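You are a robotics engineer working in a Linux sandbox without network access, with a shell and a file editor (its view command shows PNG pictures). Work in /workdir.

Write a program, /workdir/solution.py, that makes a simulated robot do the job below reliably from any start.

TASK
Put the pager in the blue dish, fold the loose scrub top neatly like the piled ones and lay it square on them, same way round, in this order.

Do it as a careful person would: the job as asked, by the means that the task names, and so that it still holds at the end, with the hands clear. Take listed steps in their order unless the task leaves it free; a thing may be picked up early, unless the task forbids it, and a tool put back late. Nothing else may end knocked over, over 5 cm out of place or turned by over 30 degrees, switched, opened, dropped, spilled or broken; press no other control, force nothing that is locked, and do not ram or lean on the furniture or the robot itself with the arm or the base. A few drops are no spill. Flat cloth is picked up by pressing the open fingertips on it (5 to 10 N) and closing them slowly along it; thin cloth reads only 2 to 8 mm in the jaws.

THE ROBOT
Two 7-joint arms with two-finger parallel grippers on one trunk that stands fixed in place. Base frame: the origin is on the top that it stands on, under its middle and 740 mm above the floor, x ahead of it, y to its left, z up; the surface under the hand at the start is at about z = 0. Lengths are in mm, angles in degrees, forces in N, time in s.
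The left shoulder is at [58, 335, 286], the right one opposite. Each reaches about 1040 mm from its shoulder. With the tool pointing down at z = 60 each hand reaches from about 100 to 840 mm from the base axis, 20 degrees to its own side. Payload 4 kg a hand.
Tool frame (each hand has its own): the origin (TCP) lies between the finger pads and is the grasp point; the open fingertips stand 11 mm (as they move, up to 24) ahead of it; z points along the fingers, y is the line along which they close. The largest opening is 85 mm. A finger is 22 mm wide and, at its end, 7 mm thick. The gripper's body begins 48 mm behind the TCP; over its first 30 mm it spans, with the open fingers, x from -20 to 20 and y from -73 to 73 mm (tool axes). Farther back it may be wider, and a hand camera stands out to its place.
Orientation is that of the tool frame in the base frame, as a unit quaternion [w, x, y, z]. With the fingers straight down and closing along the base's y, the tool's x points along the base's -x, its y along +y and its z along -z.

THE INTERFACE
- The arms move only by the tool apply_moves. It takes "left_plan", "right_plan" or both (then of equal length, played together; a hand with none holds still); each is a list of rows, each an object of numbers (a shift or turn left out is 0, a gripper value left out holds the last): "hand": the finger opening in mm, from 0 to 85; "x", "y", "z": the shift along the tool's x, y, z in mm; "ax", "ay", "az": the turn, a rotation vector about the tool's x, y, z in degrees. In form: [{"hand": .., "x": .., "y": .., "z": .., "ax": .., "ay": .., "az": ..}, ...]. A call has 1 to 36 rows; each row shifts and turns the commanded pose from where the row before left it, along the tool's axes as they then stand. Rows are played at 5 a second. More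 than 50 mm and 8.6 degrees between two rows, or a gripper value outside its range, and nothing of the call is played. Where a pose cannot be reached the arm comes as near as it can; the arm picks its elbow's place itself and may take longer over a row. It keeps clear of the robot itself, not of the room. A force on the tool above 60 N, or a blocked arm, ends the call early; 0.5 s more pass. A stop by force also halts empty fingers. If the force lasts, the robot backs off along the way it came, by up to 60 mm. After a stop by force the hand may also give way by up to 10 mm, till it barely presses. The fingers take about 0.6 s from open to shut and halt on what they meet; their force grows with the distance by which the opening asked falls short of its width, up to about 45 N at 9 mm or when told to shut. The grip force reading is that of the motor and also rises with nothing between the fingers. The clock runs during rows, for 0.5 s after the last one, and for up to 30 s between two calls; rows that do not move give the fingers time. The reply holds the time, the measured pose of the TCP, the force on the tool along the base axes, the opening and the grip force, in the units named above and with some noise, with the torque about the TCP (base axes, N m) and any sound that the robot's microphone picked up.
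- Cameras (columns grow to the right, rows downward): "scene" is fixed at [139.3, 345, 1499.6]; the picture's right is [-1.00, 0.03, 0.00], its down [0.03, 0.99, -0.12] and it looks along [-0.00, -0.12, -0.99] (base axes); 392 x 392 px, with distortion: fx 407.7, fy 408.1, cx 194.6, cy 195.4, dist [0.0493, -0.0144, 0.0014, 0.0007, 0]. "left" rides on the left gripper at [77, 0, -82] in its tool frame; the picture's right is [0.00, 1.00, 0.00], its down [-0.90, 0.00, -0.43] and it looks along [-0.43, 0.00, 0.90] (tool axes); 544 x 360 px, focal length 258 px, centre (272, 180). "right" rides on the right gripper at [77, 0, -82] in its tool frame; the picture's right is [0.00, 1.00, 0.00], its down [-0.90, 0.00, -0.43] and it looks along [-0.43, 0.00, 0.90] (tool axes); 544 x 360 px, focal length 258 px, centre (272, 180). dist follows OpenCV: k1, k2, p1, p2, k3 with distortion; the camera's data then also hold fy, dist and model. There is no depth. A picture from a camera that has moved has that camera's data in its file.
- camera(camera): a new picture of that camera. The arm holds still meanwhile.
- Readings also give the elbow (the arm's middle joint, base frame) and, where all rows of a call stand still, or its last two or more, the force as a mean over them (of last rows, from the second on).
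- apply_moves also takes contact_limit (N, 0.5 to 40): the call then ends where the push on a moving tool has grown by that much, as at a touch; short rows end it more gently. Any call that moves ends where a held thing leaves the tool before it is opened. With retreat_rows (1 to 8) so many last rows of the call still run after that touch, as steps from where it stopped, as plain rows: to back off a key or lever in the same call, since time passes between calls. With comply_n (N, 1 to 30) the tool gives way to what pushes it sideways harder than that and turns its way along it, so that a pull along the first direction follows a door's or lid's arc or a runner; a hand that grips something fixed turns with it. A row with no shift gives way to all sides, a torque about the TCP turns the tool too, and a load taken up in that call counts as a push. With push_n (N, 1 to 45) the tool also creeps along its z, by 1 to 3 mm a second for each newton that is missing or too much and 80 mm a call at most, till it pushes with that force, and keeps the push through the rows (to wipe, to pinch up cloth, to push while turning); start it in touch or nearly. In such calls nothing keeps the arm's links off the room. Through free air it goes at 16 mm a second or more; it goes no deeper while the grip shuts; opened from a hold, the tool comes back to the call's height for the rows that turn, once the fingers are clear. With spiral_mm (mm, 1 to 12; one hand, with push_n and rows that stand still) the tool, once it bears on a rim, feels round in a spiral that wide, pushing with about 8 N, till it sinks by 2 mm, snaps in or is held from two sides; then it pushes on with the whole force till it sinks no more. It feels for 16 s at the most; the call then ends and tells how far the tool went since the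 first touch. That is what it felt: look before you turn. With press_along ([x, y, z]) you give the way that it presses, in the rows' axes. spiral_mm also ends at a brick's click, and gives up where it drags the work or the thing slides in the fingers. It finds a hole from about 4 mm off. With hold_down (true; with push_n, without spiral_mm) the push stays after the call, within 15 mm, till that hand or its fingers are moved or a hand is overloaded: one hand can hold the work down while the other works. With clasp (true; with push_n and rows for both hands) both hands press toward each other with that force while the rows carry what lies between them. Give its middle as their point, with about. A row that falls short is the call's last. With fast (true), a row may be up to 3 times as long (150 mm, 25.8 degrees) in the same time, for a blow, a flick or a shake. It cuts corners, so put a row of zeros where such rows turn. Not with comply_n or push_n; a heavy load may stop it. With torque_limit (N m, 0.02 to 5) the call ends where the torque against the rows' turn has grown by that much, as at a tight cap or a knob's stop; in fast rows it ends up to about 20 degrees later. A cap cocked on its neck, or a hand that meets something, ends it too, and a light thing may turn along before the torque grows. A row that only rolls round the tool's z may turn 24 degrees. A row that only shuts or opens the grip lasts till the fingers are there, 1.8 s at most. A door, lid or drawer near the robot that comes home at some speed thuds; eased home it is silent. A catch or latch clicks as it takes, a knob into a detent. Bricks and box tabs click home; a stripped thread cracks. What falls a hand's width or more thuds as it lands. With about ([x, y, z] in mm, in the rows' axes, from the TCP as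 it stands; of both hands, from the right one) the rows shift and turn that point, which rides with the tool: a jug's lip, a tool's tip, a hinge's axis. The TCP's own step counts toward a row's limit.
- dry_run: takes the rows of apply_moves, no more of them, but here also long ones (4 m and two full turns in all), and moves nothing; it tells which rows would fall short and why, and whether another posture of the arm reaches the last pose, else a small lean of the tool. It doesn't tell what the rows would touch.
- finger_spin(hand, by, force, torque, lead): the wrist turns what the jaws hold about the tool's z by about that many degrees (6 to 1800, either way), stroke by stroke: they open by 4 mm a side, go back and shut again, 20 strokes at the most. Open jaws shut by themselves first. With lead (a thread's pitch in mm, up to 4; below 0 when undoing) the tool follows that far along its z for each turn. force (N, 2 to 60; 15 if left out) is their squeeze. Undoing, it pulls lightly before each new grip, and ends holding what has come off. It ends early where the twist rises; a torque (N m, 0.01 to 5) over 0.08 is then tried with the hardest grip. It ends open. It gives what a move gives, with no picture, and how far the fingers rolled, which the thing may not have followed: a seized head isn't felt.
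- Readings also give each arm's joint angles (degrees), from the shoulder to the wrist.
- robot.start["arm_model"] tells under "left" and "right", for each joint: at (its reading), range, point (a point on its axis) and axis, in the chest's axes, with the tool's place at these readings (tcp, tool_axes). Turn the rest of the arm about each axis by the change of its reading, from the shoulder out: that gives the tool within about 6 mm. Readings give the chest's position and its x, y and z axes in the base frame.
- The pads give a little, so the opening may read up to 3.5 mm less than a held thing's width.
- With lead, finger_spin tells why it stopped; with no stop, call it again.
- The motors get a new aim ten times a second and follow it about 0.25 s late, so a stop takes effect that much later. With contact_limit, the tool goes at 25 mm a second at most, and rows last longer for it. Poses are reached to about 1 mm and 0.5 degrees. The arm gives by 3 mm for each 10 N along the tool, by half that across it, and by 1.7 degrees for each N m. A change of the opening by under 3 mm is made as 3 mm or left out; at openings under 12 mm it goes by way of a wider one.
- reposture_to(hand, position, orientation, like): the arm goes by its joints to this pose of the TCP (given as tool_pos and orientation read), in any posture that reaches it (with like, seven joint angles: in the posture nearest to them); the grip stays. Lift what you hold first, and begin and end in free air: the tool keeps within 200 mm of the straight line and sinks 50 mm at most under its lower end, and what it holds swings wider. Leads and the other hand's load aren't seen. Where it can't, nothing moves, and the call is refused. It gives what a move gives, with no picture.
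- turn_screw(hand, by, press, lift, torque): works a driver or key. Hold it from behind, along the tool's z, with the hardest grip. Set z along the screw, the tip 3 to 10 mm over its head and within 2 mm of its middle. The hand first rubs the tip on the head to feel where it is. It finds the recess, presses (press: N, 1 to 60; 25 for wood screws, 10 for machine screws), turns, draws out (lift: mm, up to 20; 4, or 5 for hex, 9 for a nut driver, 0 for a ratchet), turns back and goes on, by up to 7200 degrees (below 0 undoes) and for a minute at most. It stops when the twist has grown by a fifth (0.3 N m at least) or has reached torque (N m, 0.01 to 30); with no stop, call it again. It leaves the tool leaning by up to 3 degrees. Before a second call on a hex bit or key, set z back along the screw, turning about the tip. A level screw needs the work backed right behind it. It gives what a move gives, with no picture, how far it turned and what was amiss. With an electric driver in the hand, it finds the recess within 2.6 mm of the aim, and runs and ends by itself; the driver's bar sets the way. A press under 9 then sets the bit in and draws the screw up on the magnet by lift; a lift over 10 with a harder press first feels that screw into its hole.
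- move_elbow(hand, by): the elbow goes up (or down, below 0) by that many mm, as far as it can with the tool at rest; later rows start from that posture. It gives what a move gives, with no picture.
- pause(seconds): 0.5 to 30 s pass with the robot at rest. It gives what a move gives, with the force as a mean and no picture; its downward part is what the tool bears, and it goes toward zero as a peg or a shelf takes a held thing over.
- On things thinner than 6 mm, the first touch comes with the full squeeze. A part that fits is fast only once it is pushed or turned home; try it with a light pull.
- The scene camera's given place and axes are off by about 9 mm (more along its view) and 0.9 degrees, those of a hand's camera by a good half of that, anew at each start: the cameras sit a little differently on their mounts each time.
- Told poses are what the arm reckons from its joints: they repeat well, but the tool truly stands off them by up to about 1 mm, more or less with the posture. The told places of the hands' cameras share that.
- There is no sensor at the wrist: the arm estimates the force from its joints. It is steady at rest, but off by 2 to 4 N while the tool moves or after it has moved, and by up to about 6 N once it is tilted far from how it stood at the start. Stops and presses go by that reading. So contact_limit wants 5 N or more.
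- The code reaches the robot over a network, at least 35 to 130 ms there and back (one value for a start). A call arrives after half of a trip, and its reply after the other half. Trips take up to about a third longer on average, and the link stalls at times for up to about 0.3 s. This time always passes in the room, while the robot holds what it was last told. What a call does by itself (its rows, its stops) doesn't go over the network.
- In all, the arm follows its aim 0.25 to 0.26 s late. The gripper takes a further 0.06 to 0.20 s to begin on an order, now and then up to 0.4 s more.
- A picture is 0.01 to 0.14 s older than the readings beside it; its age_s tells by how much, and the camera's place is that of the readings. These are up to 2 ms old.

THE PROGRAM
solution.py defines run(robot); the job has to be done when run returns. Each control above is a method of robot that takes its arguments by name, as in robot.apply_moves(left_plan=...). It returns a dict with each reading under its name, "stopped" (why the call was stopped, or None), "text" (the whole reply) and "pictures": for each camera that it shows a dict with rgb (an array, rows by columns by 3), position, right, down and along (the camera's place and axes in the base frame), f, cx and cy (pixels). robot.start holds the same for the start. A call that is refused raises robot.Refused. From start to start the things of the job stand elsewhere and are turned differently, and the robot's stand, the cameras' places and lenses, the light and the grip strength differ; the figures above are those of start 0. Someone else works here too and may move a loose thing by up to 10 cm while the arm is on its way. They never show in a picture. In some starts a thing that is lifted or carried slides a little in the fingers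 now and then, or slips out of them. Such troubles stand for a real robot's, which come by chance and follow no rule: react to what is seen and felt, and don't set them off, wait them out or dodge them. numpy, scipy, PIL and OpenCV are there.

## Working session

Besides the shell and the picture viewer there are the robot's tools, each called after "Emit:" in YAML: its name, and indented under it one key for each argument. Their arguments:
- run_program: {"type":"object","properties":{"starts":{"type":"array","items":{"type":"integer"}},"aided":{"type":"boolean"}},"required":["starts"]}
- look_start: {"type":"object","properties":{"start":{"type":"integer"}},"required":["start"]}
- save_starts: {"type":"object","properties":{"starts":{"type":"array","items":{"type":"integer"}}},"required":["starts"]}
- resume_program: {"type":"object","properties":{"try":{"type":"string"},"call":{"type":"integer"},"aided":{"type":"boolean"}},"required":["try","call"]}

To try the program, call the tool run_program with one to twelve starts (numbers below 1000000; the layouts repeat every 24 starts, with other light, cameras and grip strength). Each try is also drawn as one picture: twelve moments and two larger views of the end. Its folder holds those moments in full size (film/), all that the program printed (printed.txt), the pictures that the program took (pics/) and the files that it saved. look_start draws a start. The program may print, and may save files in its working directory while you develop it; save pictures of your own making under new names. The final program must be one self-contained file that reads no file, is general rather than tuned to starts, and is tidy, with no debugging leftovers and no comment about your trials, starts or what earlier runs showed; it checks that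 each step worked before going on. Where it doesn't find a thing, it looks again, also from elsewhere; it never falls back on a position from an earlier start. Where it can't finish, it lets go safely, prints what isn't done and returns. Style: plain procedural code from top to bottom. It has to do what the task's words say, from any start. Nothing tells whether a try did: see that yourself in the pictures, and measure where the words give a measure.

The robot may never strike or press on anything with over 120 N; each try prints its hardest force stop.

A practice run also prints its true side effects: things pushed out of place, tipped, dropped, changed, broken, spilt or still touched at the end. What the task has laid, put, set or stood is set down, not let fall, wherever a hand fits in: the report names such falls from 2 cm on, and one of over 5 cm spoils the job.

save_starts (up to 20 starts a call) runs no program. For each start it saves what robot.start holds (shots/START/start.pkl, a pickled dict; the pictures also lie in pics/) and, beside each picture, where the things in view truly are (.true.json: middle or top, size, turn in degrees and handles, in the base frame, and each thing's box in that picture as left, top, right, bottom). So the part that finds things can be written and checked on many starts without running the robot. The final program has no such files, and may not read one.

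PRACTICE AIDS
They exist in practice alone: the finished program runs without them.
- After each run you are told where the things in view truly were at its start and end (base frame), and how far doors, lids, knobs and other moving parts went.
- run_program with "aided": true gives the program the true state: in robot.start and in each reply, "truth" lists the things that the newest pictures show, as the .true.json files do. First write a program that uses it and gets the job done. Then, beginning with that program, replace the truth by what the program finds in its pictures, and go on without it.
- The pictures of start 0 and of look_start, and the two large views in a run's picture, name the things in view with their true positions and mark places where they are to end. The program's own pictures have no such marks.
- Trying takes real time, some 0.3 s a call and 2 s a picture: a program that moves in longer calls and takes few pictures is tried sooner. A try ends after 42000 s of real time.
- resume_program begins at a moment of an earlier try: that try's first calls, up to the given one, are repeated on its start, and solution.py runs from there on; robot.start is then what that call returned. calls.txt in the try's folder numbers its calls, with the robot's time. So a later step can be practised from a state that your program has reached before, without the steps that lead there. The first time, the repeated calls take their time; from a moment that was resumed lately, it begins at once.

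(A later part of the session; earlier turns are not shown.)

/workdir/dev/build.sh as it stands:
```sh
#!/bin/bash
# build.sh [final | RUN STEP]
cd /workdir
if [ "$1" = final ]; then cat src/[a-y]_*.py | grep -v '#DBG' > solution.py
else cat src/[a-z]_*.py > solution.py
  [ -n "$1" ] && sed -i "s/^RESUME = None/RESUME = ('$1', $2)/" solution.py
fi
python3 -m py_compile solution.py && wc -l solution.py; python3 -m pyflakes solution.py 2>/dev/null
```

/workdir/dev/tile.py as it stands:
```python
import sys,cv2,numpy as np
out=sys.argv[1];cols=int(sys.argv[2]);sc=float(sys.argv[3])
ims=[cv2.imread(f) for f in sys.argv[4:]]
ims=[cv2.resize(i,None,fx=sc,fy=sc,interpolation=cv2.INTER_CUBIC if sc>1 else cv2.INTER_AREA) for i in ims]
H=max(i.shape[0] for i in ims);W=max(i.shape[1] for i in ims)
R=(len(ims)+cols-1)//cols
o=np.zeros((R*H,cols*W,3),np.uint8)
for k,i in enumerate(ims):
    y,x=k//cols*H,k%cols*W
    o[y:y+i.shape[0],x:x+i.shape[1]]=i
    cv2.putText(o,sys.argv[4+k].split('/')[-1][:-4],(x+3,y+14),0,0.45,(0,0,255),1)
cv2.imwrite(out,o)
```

```bash
cd /workdir; cat src/z_debug.py; dev/build.sh; nproc
```

```text
# dev only
import os, pickle, time
np.set_printoptions(precision=1, suppress=True, linewidth=200)
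RESUME = None  #RESUME
STOP = 99
D = {"t0": time.time(), "n": 0, "truth": None}
def fmt(a):
    if isinstance(a, (float, np.floating)): return '%.4g' % a
    if isinstance(a, dict): return '{' + ', '.join(f'{k}: {fmt(v)}' for k, v in a.items()) + '}'
    if isinstance(a, (list, tuple)): return '(' + ' '.join(map(fmt, a)) + ')'
    return str(a)
def dbg(*a):
    with open('log.txt', 'a') as f: print(*map(fmt, a), file=f)
def dbg_status(tag):
    r = state["reply"]
    dbg(' ', tag, 't=%.0f/%.0f' % (r['time_s'], time.time() - D['t0']), r['stopped'] and 'STOP' or '', *[f"|{h[0]} {[round(v) for v in r[h+'_tool_pos']]} w{r[h+'_width']} F{[round(v) for v in r[h+'_contact_force']]} j3={round(r[h+'_joint angles'][2])}" for h in HANDS])
def dbg_call(paths, first, options):
    if state["reply"]["stopped"]: dbg('   STOPPED', state["reply"]["stopped"][:90])
    for h, p in paths.items():
        t = p[min(len(p), first + 36) - 1]; pos, R = pose_of(h)
        e = norm(pos - t[:3]); a = np.degrees(Rotation.from_matrix(R.T @ orientation(t[3], t[4:])).magnitude())
        if (e > 6.5 or a > 2.5) and not options: dbg('   SHORT', h, round(e, 1), round(a, 1), t.round(), reading(h, 'joint angles'))
def dbg_truth():
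    for t in D["truth"] or []:
        if t['name'] == 'teal scrub top' and t['centre'] != D.get('last'):
            f = lambda a: [int(v) for v in a]; c = t['own_corners']; D['last'] = t['centre']
            dbg('   TRUE H-', f(c[0]), 'H+', f(c[1]), 'T+', f(c[2]), 'T-', f(c[3]), 'neck', f(t['neck']), 'top', t['top_z'])
            if D['step'] >= 8:
                fr = state['packet'] if t['centre'][2] < 40 else state['pile']
                if D['step'] == 9 or t['centre'][2] < 40: dbg('   CORNERS', [tuple(f(to_local(fr, q[:2]))) + (int(q[2]),) for q in t['corners']], 'neck', f(to_local(fr, t['neck'][:2])), 'H', [f(to_local(fr, q[:2])) for q in c[:2]], t['lies_open'])
def dbg_look(hand, picture):
    dbg_truth()
    pickle.dump((picture, pose_of(hand), reading(hand, 'width'), state["mount errors"][hand]), open('look%02d_%d_%s.pkl' % (D['n'], D['step'], hand[0]), 'wb')); D['n'] += 1
def dbg_peek():
    for hand in HANDS:
        p = state["robot"].camera(camera=hand)["pictures"][hand]; dbg_truth()
        cv2.imwrite('peek%02d_%d_%s.png' % (D['n'], D['step'], hand[0]), p['rgb'][:, :, ::-1]); D['n'] += 1
class Spy:
    def __init__(s, robot): s.robot = robot; s.Refused = robot.Refused; s.calls = 0
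    def __getattr__(s, name):
        def call(**k):
            s.calls += 1; r = getattr(s.robot, name)(**k)
            if name == 'camera': D["truth"] = r.get('truth')
            return r
        return call
def dbg_begin(robot):
    state["robot"] = Spy(robot)
    if not RESUME or robot.start.get('time_s', 9) < 1: return 0
    state.update(pickle.load(open(f'/workdir/runs/{RESUME[0]}/state{RESUME[1]}.pk', 'rb')))
    state["reply"] = robot.start if 'left_tool_pos' in robot.start else robot.pause(seconds=0.5)
    return RESUME[1]
def dbg_step(index, first):
    if index < first or index > STOP: return True
    D['step'] = index
    pickle.dump({k: v for k, v in state.items() if k not in ('robot', 'reply')}, open(f'state{index}.pk', 'wb'))
    dbg('==', index, STEPS[index][0], 'calls', state["robot"].calls, 't=%.0f/%.0f' % (state["reply"]['time_s'], time.time() - D['t0']))
def dbg_extra(): pass
def dbg_packet(): pass
1098 solution.py
2
```

Emit:
run_program:
  starts: [82,92]
  aided: true

```text
start 82: the program ran to its end; ended at 209 s after 100 calls; force stops 0; side effects: none; picture: runs/039_start82/film.png
truly, at the start (base frame, mm): pager middle [166.0, -141.0, 10.0], turned 131.0 degrees; dish top [308.0, 608.0, 4.0], turned 52.0 degrees; teal scrub top middle [313.0, 275.0, 7.0], its own corners (two of the hem, then the upper outer ends) [[568.0, 400.0, 2.0], [346.0, -44.0, 2.0], [363.0, -33.0, 5.0], [267.0, 338.0, 9.0]], the middle of its top edge [500.0, 326.0, 6.0], 49% lying open; blue dish middle [308.0, 608.0, 13.0], turned 52.0 degrees
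truly, at the end (base frame, mm): pager middle [307.0, 610.0, 14.0], turned -127.0 degrees; dish top [308.0, 608.0, 4.0], turned 52.0 degrees; teal scrub top middle [432.0, -330.0, 77.0], its own corners (two of the hem, then the upper outer ends) [[271.0, -380.0, 67.0], [546.0, -215.0, 60.0], [410.0, -276.0, 60.0], [359.0, -412.0, 80.0]], the middle of its top edge [236.0, -309.0, 61.0], 28% lying open; folded teal scrub top middle [380.0, -315.0, 49.0], turned 84.0 degrees; folded teal scrub top middle [371.0, -303.0, 29.0], turned 85.0 degrees; folded teal scrub top middle [365.0, -306.0, 9.0], turned 82.0 degrees
The pager is in the dish and the folded top lies on the pile.

start 92: the program ran to its end; ended at 236 s after 103 calls; force stops 0; side effects: none; picture: runs/039_start92/film.png
truly, at the start (base frame, mm): pager middle [114.0, -29.0, 10.0], turned 87.0 degrees; dish top [208.0, 620.0, 4.0], turned 112.0 degrees; teal scrub top middle [287.0, 248.0, 7.0], its own corners (two of the hem, then the upper outer ends) [[528.0, 398.0, 2.0], [353.0, -66.0, 2.0], [368.0, -54.0, 5.0], [234.0, 306.0, 9.0]], the middle of its top edge [468.0, 317.0, 6.0], 49% lying open; folded teal scrub top middle [398.0, -302.0, 49.0], turned 90.0 degrees; blue dish middle [208.0, 620.0, 13.0], turned 112.0 degrees; folded teal scrub top middle [388.0, -298.0, 29.0], turned 91.0 degrees; folded teal scrub top middle [381.0, -301.0, 9.0], turned 89.0 degrees
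truly, at the end (base frame, mm): pager middle [208.0, 616.0, 14.0], turned -68.0 degrees; dish top [208.0, 620.0, 4.0], turned 112.0 degrees; teal scrub top middle [429.0, -303.0, 71.0], its own corners (two of the hem, then the upper outer ends) [[288.0, -392.0, 65.0], [278.0, -246.0, 61.0], [372.0, -339.0, 81.0], [346.0, -393.0, 72.0]], the middle of its top edge [248.0, -308.0, 61.0], 29% lying open; folded teal scrub top middle [398.0, -302.0, 49.0], turned 90.0 degrees; folded teal scrub top middle [388.0, -298.0, 29.0], turned 91.0 degrees; folded teal scrub top middle [381.0, -301.0, 9.0], turned 89.0 degrees
The pager is in the dish and the folded top lies on the pile.
```

```bash
cd /workdir; for r in runs/039_start82 runs/039_start92; do echo "#### $r"; grep -v "^  mount\|TRUE" $r/log.txt | cut -c1-230 | tail -62; done; python3 dev/endview.py runs/039_start82 runs/039_start92 2>&1 | tail -3; cat dev/endview.py
```

```text
#### runs/039_start82
  outline dish moved [2.2 4.2] 0.2 share 0.76
   STOPPED stopped in row 4 (left hand): the force on the tool changed by as much as was asked; the c
  set down t=29/36 STOP |l [309, 613, 26] w46.1 F[0, 0, 0] j3=-6 |r [388, -485, 350] w85.3 F[1, 1, 1] j3=51
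  pager [306.3 611.7] 232 0.83
  in dish [24.9 38.7]
== 2 measuring the pile calls 19 t=34/44
pile [ 377.1 -313.8] 174.2
   STOPPED stopped in row 10 (right hand): the force on the tool changed by as much as was asked; the
  pile height 58.0 t=44/53 STOP |l [309, 612, 220] w85.3 F[-1, 0, 0] j3=-8 |r [378, -314, 69] w85.3 F[1, 2, 1] j3=24
gap 672 hem y 38
== 3 spreading the top calls 24 t=45/55
  outline cloth moved [-2.1 -3.3] 0.7 share 0.98
  pinch t=53/107  |l [439, 91, 26] w2.0 F[-2, 2, 8] j3=-27 |r [378, -314, 219] w85.3 F[0, 1, 1] j3=32
  carried t=55/138  |l [432, 205, 217] w1.5 F[1, 1, -2] j3=-23 |r [378, -314, 219] w85.3 F[0, 1, 1] j3=32
  outline cloth moved [-1.6 -3.1] 0.5 share 1
corner [353.4 -41.7] 63
  pinch t=63/255  |l [433, 205, 217] w1.5 F[0, 1, -1] j3=-23 |r [344, -9, 26] w4.1 F[2, 2, 8] j3=4
  carried t=75/413  |l [620, 486, 40] w1.5 F[0, 0, 1] j3=1 |r [609, -93, 39] w4.1 F[1, 0, 0] j3=13
== 4 turning it over calls 38 t=79/441
  outline cloth moved [-20.5  26.2] 3.6 share 0.65
neck [384.4 529.4] 3.6
hem [-645.5 -164. ] spots ([541.3 498.2] [541.8 -95.8])
  pinch t=88/487  |l [543, 498, 27] w2.4 F[-1, 0, 7] j3=5 |r [545, -94, 26] w3.2 F[2, 2, 7] j3=12
  carried t=98/578  |l [169, 518, 34] w2.0 F[0, 0, 0] j3=7 |r [164, -88, 34] w3.2 F[2, 1, 2] j3=4
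== 5 folding its far side calls 48 t=102/602
  outline cloth moved [-6.8 -3.3] 0.7 share 0.75
neck [308.  544.9] 0.7
near [-657.5  153.5] far [-670.  -214.5] fold [-100.   150.5] sleeve [ -75.9 -264.7] reach 279.7 travels {left: 237.5, right: 94}
  pinch t=110/640  |l [588, 430, 26] w2.8 F[1, 0, 7] j3=-5 |r [494, -104, 26] w2.8 F[0, 1, 8] j3=18
  carried t=114/685  |l [346, 432, 35] w2.8 F[1, 0, 3] j3=-3 |r [399, -105, 33] w2.8 F[2, 2, 2] j3=17
== 6 folding it across calls 57 t=118/726
  outline cloth moved [ -1.8 -12.7] -0.1 share 0.62
neck [320.6 543. ] -0.1
strip ([-658.5  154.5] [-665.5 -117.5]) ([-150.   144.5] [-150.  -135.5]) ([ -40.  -137.5] [ -70.  -137.5] [-100.  -137.5] [-130.  -136.5])
  pinch t=134/849  |l [427, -110, 27] w8.0 F[0, 1, 8] j3=-30 |r [169, -100, 27] w3.2 F[0, 2, 8] j3=-6
  carried t=140/938  |l [428, 1, 283] w2.8 F[0, 1, -1] j3=-41 |r [170, 11, 286] w3.2 F[2, 2, 1] j3=25
  outline cloth moved [0.9 5.2] 0.2 share 0.52
mid-arc [310.1 277.9] ([-110.   150.5] [-110.  -136.5]) axis 87.79 89.26
  carried t=143/981  |l [426, 152, 43] w2.8 F[1, 1, 2] j3=-30 |r [170, 155, 42] w3.2 F[4, 0, 1] j3=18
== 7 turning the packet calls 72 t=147/1029
  slid t=156/1081  |l [438, 145, 23] w60.1 F[-1, 1, 5] j3=-26 |r [270, 10, 24] w60.3 F[2, 1, 2] j3=10
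== 8 laying it on the pile calls 76 t=157/1095
   untwist left [371.  92. 440. -51.   4.  -5.] (-14.6 18.4 -74 73.3 18.7 95.2 -4.6)
   -> (22.1 7.3 -16.4 74.9 0.6 92.1 12.5)
   CORNERS ((170 -76 13) (111 195 9) (-214 110 21) (-148 -148 23)) neck (153 60) H ((115 -29) (63 137)) 0.3
pile [ 384.2 -308.3] 173.9
pile [ 376.  -313.9] 174.2
  packet L 372 W 293 283 [[   0.5  146.5]
 [   4.5 -140.5]]
packet ([453.6 234. ] 52.27) length 352.5 near [[  14.5  157.5]
 [  -0.5 -133.5]]
outside 2
  pinch t=180/1188  |l [325, 254, 28] w8.4 F[1, 2, 7] j3=-9 |r [484, 131, 31] w6.9 F[4, 4, 8] j3=46
   CORNERS ((132 -73 10) (69 182 21) (-215 109 21) (-148 -148 23)) neck (114 46) H ((103 -31) (53 129)) 0.26
  carried t=184/1251  |l [208, 106, 433] w5.2 F[1, 0, 0] j3=-11 |r [373, -22, 429] w6.4 F[-1, 3, -1] j3=52
  carried t=186/1287  |l [389, -48, 453] w5.2 F[0, 1, 0] j3=-9 |r [470, -239, 454] w6.4 F[0, 1, -1] j3=63
  carried t=193/1397  |l [308, -201, 108] w5.2 F[0, 1, 0] j3=-12 |r [286, -404, 108] w6.9 F[3, 2, 2] j3=67
== 9 checking that it lies square calls 97 t=198/1449
   untwist right [ 380. -311.  440.   84.    1.    6.] (103.3 -22 75.1 83 16.3 99.5 58.3)
   -> (13.5 0.4 16.7 82.1 -6.3 97.3 86.5)
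   CORNERS ((-181 -137 75) (132 -125 71) (130 141 67) (-182 147 67)) neck (143 12) H ((101 79) (-155 -112)) 0.28
lettering [-10.4   3.7] 4.963 overhang [14.3 15.2]
#### runs/039_start92
  pager [115.1 -30.9] 87 0.84
  outline dish moved [-1.2  3.4] -0.1 share 0.78
   STOPPED stopped in row 3 (left hand): the force on the tool changed by as much as was asked; the c
  set down t=39/41 STOP |l [207, 620, 38] w45.9 F[0, 0, -1] j3=26 |r [389, -486, 350] w85.1 F[0, -1, 0] j3=38
  pager [209.7 613.5] 291 0.83
  in dish [24.  40.2]
== 2 measuring the pile calls 23 t=43/45
pile [ 398.7 -295.6] 181.1
   STOPPED stopped in row 9 (right hand): the force on the tool changed by as much as was asked; the 
  pile height 57.5 t=54/54 STOP |l [206, 619, 220] w85.1 F[0, 1, 0] j3=46 |r [399, -297, 68] w85.1 F[1, -1, 0] j3=13
gap 684 hem y 38
== 3 spreading the top calls 28 t=55/57
  outline cloth moved [-1.2  0.4] 0.5 share 0.98
  pinch t=70/218  |l [430, 77, 26] w5.6 F[-2, 1, 9] j3=-5 |r [399, -296, 218] w85.1 F[0, -2, 0] j3=17
  carried t=73/263  |l [413, 188, 215] w3.1 F[-1, 1, 1] j3=7 |r [399, -296, 218] w85.1 F[0, -2, 0] j3=17
  outline cloth moved [-1.5 -2.5] 2.2 share 1
corner [358.2 -60.2] 71
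  pinch t=80/375  |l [413, 188, 215] w3.1 F[-1, 1, 1] j3=7 |r [346, -30, 26] w3.9 F[1, 0, 9] j3=-4
  carried t=92/493  |l [618, 500, 39] w3.1 F[0, 1, 0] j3=27 |r [615, -81, 38] w3.9 F[0, -2, 0] j3=6
== 4 turning it over calls 42 t=96/512
  outline cloth moved [-6.2 13.1] 0.2 share 1
neck [394.  551.8] 0.2
hem [-655.5 -164. ] spots ([549.3 513.5] [560.2 -81.1])
  pinch t=110/598  |l [550, 514, 26] w3.6 F[-1, 0, 7] j3=29 |r [562, -81, 27] w3.1 F[-1, -1, 7] j3=6
  carried t=121/830  |l [165, 521, 33] w3.6 F[0, 1, 1] j3=28 |r [169, -83, 33] w2.8 F[1, -1, 3] j3=2
== 5 folding its far side calls 52 t=124/851
  outline cloth moved [-7.6 -5.1] 1.9 share 0.96
neck [306.2 551.1] 1.9
near [-657.5  145.5] far [-670.  -232.5] fold [-100.   150.5] sleeve [ -67.4 -262.9] reach 277.9 travels {left: 233.8, right: 114}
  pinch t=137/962  |l [585, 450, 26] w2.5 F[0, 1, 8] j3=23 |r [519, -96, 26] w5.9 F[-1, -1, 7] j3=12
  carried t=142/1014  |l [349, 448, 34] w2.5 F[0, -1, 2] j3=18 |r [405, -96, 32] w3.1 F[2, -1, 2] j3=11
== 6 folding it across calls 61 t=146/1055
  outline cloth moved [  0.7 -16.5] 0.4 share 0.98
neck [322.6 551.9] 0.4
strip ([-659.5  151.5] [-668.5 -121.5]) ([-150.   149.5] [-150.  -142.5]) ([ -40.  -141.5] [ -70.  -142.5] [-100.  -143.5] [-130.  -142.5])
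  pinch t=161/1191  |l [441, -102, 26] w3.6 F[-2, 1, 8] j3=-3 |r [182, -93, 28] w8.4 F[1, -2, 8] j3=-6
  carried t=167/1254  |l [440, 11, 285] w3.6 F[0, 0, 0] j3=-5 |r [183, 15, 285] w4.5 F[0, -1, 0] j3=22
  outline cloth moved [-10.6  -7.4] 0.4 share 0.87
mid-arc [324.6 274.1] ([-110.  150.] [-110.  -141.5]) axis 88.88 88.18
  carried t=169/1294  |l [447, 147, 43] w3.6 F[-1, -1, 2] j3=-3 |r [190, 152, 43] w4.5 F[0, -2, 2] j3=16
== 7 turning the packet calls 76 t=174/1339
  slid t=182/1401  |l [440, 155, 28] w61.3 F[-1, 1, 3] j3=0 |r [274, 17, 25] w60.8 F[0, -3, 4] j3=8
== 8 laying it on the pile calls 80 t=184/1414
   CORNERS ((193 -103 2) (136 179 13) (-182 116 15) (-142 -164 21)) neck (179 32) H ((138 -59) (114 82)) 0.31
pile [ 393.5 -305.7] 180.8
pile [ 398.9 -297.2] 181
  packet L 373 W 294 291 [[   4.5  148.5]
 [   6.5 -146.5]]
packet ([485.  240.6] 51.98) length 356.6 near [[   2.5  150.5]
 [   1.5 -145.5]]
outside 0.873
  pinch t=205/1507  |l [358, 252, 32] w7.6 F[4, 1, 9] j3=-10 |r [518, 127, 32] w8.7 F[1, 2, 9] j3=51
   CORNERS ((141 -108 16) (90 162 35) (-182 116 15) (-142 -164 21)) neck (127 26) H ((121 -60) (90 86)) 0.26
   SHORT right 7.4 0.3 [409. -25. 434. -38.   0.   0.] (69.3 25.7 52.7 58.9 -20.7 104.2 -62.9)
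  carried t=210/1592  |l [242, 105, 431] w7.3 F[2, 1, -2] j3=-13 |r [408, -25, 427] w7.6 F[0, -1, -1] j3=53
  carried t=212/1636  |l [408, -33, 454] w7.3 F[1, 0, -1] j3=-14 |r [501, -224, 454] w7.6 F[-1, -1, -1] j3=61
  carried t=219/1755  |l [312, -196, 107] w7.3 F[0, -1, 1] j3=-15 |r [315, -409, 108] w7.6 F[2, 0, 2] j3=64
== 9 checking that it lies square calls 100 t=225/1834
   untwist right [ 396. -301.  440.   91.   -0.    6.] (65.9 4.6 74.6 80.5 -10.5 98.9 97.9)
   -> (-0.8 3.5 0.1 78.8 -6 98 90.9)
   CORNERS ((-198 129 75) (-173 -149 83) (145 -129 74) (131 139 82)) neck (148 4) H ((109 88) (117 -57)) 0.29
lettering [-7.8  5.7] 6.588 overhang [18.5 14.2]
    st=pickle.load(open(f'/workdir/runs/{run}/state9.pk','rb')); pile=st['pile']
                   ~~~~^^^^^^^^^^^^^^^^^^^^^^^^^^^^^^^^^^^^^^^
FileNotFoundError: [Errno 2] No such file or directory: '/workdir/runs/runs/039_start82/state9.pk'
"""endview.py RUN.. -> dev/t.png: last look of each run in the pile's frame, with the pile's box"""
exec(open('/workdir/dev/off.py').read())
import re
ims=[]
for run in sys.argv[1:]:
    st=pickle.load(open(f'/workdir/runs/{run}/state9.pk','rb')); pile=st['pile']
    f=sorted(glob.glob(f'/workdir/runs/{run}/look*_9_*.pkl'))[int(os.environ.get('K',-1))]; p=lookpic(f)
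    res=float(os.environ.get('RES',.8))
    X,Y=np.meshgrid(np.arange(230,-230,-res),np.arange(185,-185,-res),indexing='ij')
    cells=to_base(pile,np.stack([X,Y],-1)); z=st['pile height']+12
    px=project(p,np.concatenate([cells,np.full(X.shape+(1,),float(z))],-1)).astype('f4')
    im=cv2.remap(p['rgb'],px[...,0],px[...,1],cv2.INTER_CUBIC).astype('f4'); im=np.clip(im*140/np.median(p['rgb'][...,1][p['cloth']>.5]),0,255).astype('u1')[...,::-1].copy()
    pts=np.array([[(185-y)/res,(230-x)/res] for x,y in PILE_OUTLINE]).astype('i4'); cv2.polylines(im,[pts],False,(0,0,255),1)
    cv2.putText(im,run,(4,14),0,.5,(0,255,255),1); ims.append(im)
n=int(os.environ.get('C',3)); ims+=[ims[0]*0]*(-len(ims)%min(n,len(ims)))
cv2.imwrite('/workdir/dev/t.png',np.vstack([np.hstack(ims[i:i+n]) for i in range(0,len(ims),n)]))
```

View /workdir/runs/039_start82/film.png

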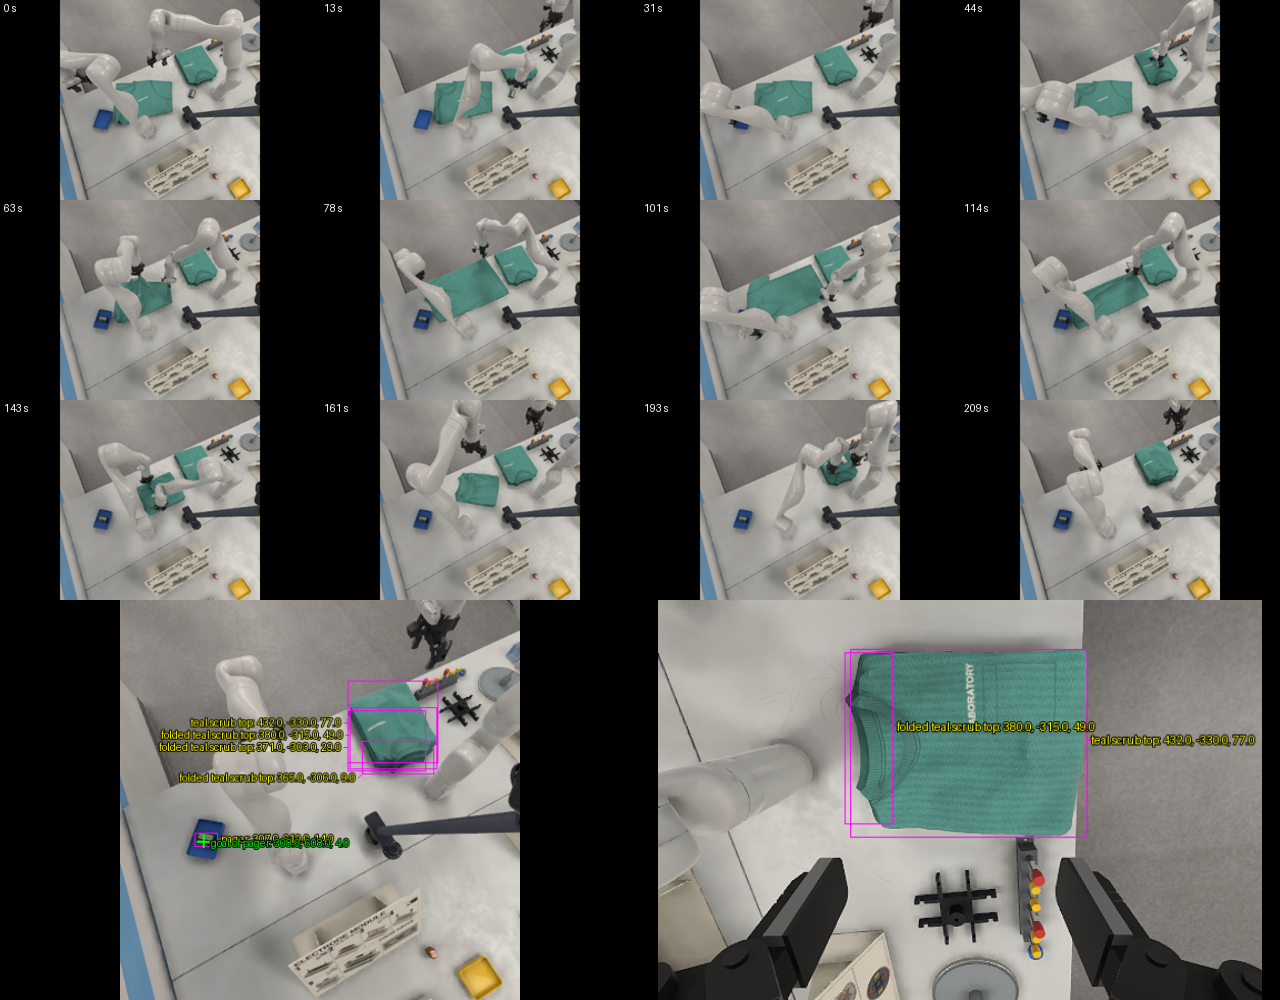

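```bash
cd /workdir; python3 dev/endview.py 039_start82 039_start92; cp dev/t.png dev/t1.png; cat dev/packview.py; ls runs/039_start82
```

```text
"""packview.py RUN:look.. -> dev/t.png: packet in its own frame with a ruler"""
exec(open('/workdir/dev/off.py').read())
def view(p,frame,xr,yr,z,res,ruler=True):
    X,Y=np.meshgrid(np.arange(xr[0],xr[1],-res),np.arange(yr,-yr,-res),indexing='ij')
    cells=to_base(frame,np.stack([X,Y],-1))
    px=project(p,np.concatenate([cells,np.full(X.shape+(1,),float(z))],-1)).astype('f4')
    im=cv2.remap(p['rgb'],px[...,0],px[...,1],cv2.INTER_CUBIC).astype('f4'); im=np.clip(im*140/np.median(p['rgb'][...,1][p['cloth']>.5]),0,255).astype('u1')[...,::-1].copy()
    for x in range(0,int(xr[1]),-20):
        r=int((xr[0]-x)/res)
        for y in (-100,100): c=int((yr-y)/res); cv2.line(im,(c-3-3*(x%100==0),r),(c+3+3*(x%100==0),r),(0,0,255),1)
    return im
if __name__=='__main__':
  ims=[]
  for a in sys.argv[1:]:
    run,l=a.split(':'); p=lookpic(glob.glob(f'/workdir/runs/{run}/look{l}*.pkl')[0])
    g=pickle.load(open(f'/workdir/runs/{run}/state{7 if "_6" in l else 8}.pk','rb'))['packet']
    fr,L=find_packet([p],g); fr=(to_base(fr,(20,0)),fr[1]); im=view(p,fr,(25,-400),170,12,float(os.environ.get('RES',.65))); cv2.putText(im,a,(4,14),0,.5,(0,255,255),1); ims.append(im)
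  cv2.imwrite('/workdir/dev/t.png',np.hstack(ims))
calls.txt
film
film.png
log.txt
look00_0_l.pkl
look01_0_r.pkl
look02_1_l.pkl
look03_1_l.pkl
look04_1_l.pkl
look05_1_l.pkl
look06_2_r.pkl
look07_3_l.pkl
look08_3_r.pkl
look09_4_l.pkl
look10_4_r.pkl
look11_5_l.pkl
look12_5_r.pkl
look13_6_l.pkl
look14_6_r.pkl
look17_6_l.pkl
look18_6_r.pkl
look19_8_r.pkl
look20_8_r.pkl
look21_8_l.pkl
look22_8_l.pkl
look23_8_r.pkl
look28_9_r.pkl
peek15_6_l.png
peek16_6_r.png
peek24_8_l.png
peek25_8_r.png
peek26_8_l.png
peek27_8_r.png
pics
printed.txt
solution.py
state0.pk
state1.pk
state2.pk
state3.pk
state4.pk
state5.pk
state6.pk
state7.pk
state8.pk
state9.pk
```

View /workdir/dev/t1.png

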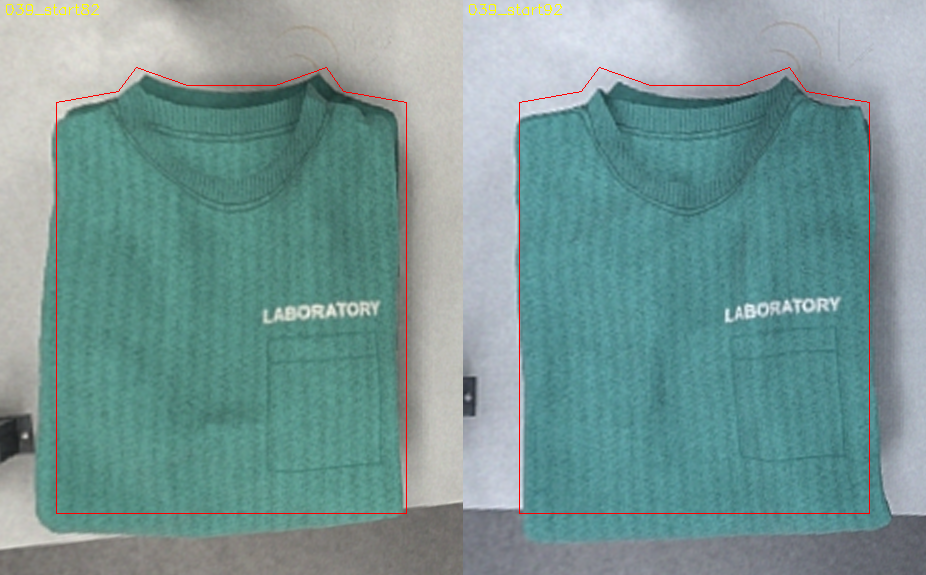

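```bash
cd /workdir; python3 dev/packview.py 039_start82:21_8 039_start92:21_8 028_start49:21_8 2>&1 | tail -3; cp dev/t.png dev/t1.png; python3 dev/tile.py dev/t2.png 4 0.7 runs/039_start82/peek15* runs/039_start82/peek16* runs/039_start82/peek24* runs/039_start82/peek25* runs/039_start82/peek26* runs/039_start82/peek27* runs/039_start92/peek24* runs/039_start92/peek25*; grep TRUE runs/039_start82/log.txt
```

```text
    fr,L=find_packet([p],g); fr=(to_base(fr,(20,0)),fr[1]); im=view(p,fr,(25,-400),170,12,float(os.environ.get('RES',.65))); cv2.putText(im,a,(4,14),0,.5,(0,255,255),1); ims.append(im)
    ^^^^
TypeError: cannot unpack non-iterable NoneType object
   TRUE H- (568 400 2) H+ (346 -44 2) T+ (363 -33 5) T- (267 338 9) neck (500 326 6) top 48
   TRUE H- (571 387 2) H+ (351 -42 2) T+ (448 165 74) T- (268 333 11) neck (500 316 23) top 207
   TRUE H- (185 -128 2) H+ (629 -113 -33) T+ (533 431 1) T- (346 371 1) neck (384 524 2) top 27
   TRUE H- (517 -129 2) H+ (258 -109 7) T+ (369 437 8) T- (624 409 -39) neck (304 538 25) top 30
   TRUE H- (404 -125 12) H+ (271 -110 7) T+ (385 432 5) T- (387 448 14) neck (325 532 31) top 31
   TRUE H- (413 -124 26) H+ (265 -121 17) T+ (385 421 5) T- (387 437 14) neck (325 524 27) top 37
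   TRUE H- (378 -14 273) H+ (256 29 248) T+ (364 163 5) T- (366 179 14) neck (305 273 2) top 291
   TRUE H- (479 142 10) H+ (333 239 11) T+ (437 113 5) T- (452 117 16) neck (451 236 2) top 47
   TRUE H- (471 134 9) H+ (330 226 7) T+ (435 111 5) T- (450 117 12) neck (430 201 25) top 45
   TRUE H- (284 -389 88) H+ (546 -214 60) T+ (410 -276 60) T- (358 -412 79) neck (311 -320 108) top 127
   TRUE H- (271 -380 67) H+ (546 -215 60) T+ (410 -276 60) T- (359 -412 80) neck (236 -309 61) top 107[ WARN:0@0.042] global loadsave.cpp:275 findDecoder imread_('runs/039_start92/peek24*'): can't open/read file: check file path/integrity
[ WARN:0@0.042] global loadsave.cpp:275 findDecoder imread_('runs/039_start92/peek25*'): can't open/read file: check file path/integrity
Traceback (most recent call last):
  File "/workdir/dev/tile.py", line 4, in <module>
    ims=[cv2.resize(i,None,fx=sc,fy=sc,interpolation=cv2.INTER_CUBIC if sc>1 else cv2.INTER_AREA) for i in ims]
         ~~~~~~~~~~^^^^^^^^^^^^^^^^^^^^^^^^^^^^^^^^^^^^^^^^^^^^^^^^^^^^^^^^^^^^^^^^^^^^^^^^^^^^^^
cv2.error: OpenCV(4.12.0) /io/opencv/modules/imgproc/src/resize.cpp:4208: error: (-215:Assertion failed) !ssize.empty() in function 'resize'
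```

View /workdir/dev/t1.png

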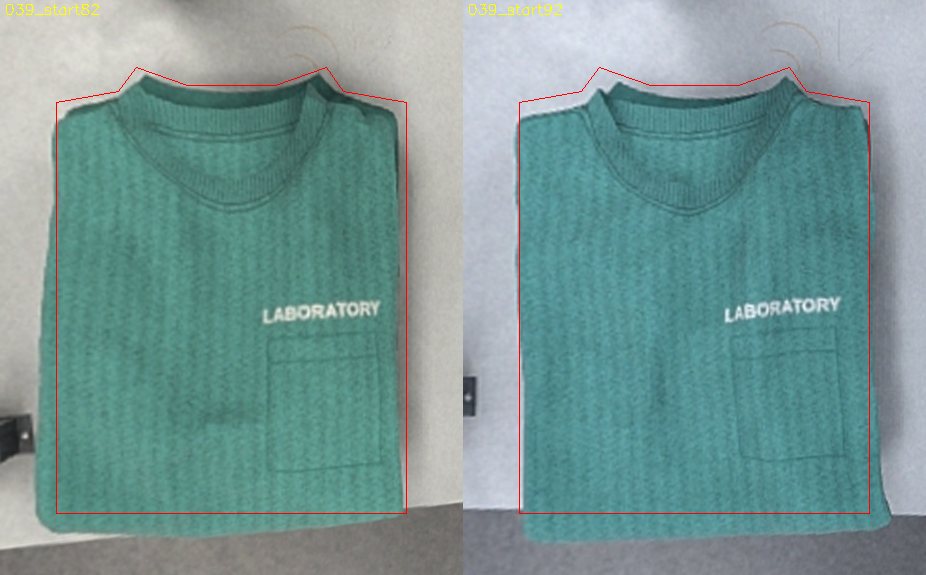

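View /workdir/dev/t2.png

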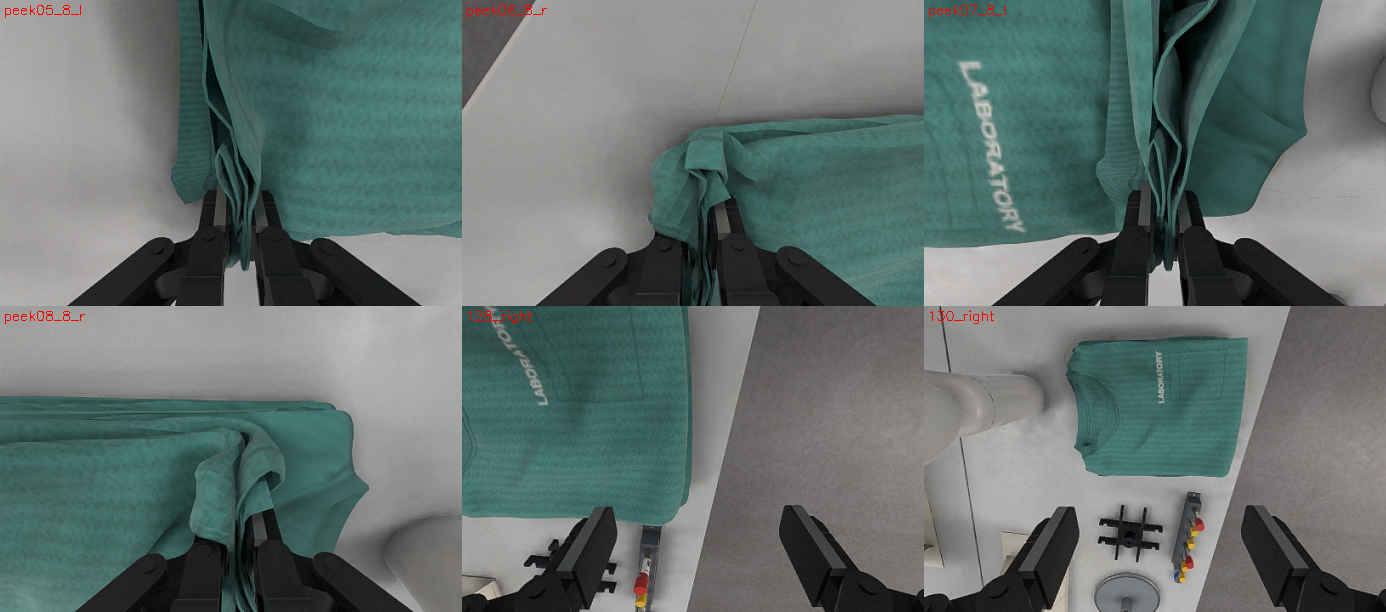

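```bash
cd /workdir; ls runs/039_start92 | grep "_8_" | tr '\n' ' '; L=$(ls runs/039_start92 | grep "look.*_8_l" | head -1 | cut -c5-8); python3 dev/packview.py 039_start82:21_8 039_start92:$L 2>&1 | tail -3; cp dev/t.png dev/t1.png; python3 dev/tile.py dev/t2.png 4 0.7 runs/039_start82/peek*.png runs/039_start92/peek*.png
```

```text
look21_8_r.pkl look22_8_r.pkl look23_8_l.pkl look24_8_l.pkl look25_8_r.pkl peek26_8_l.png peek27_8_r.png peek28_8_l.png peek29_8_r.png  [   4.5 -140.5]]
  packet L 373 W 294 291 [[   4.5  148.5]
 [   6.5 -146.5]]
```

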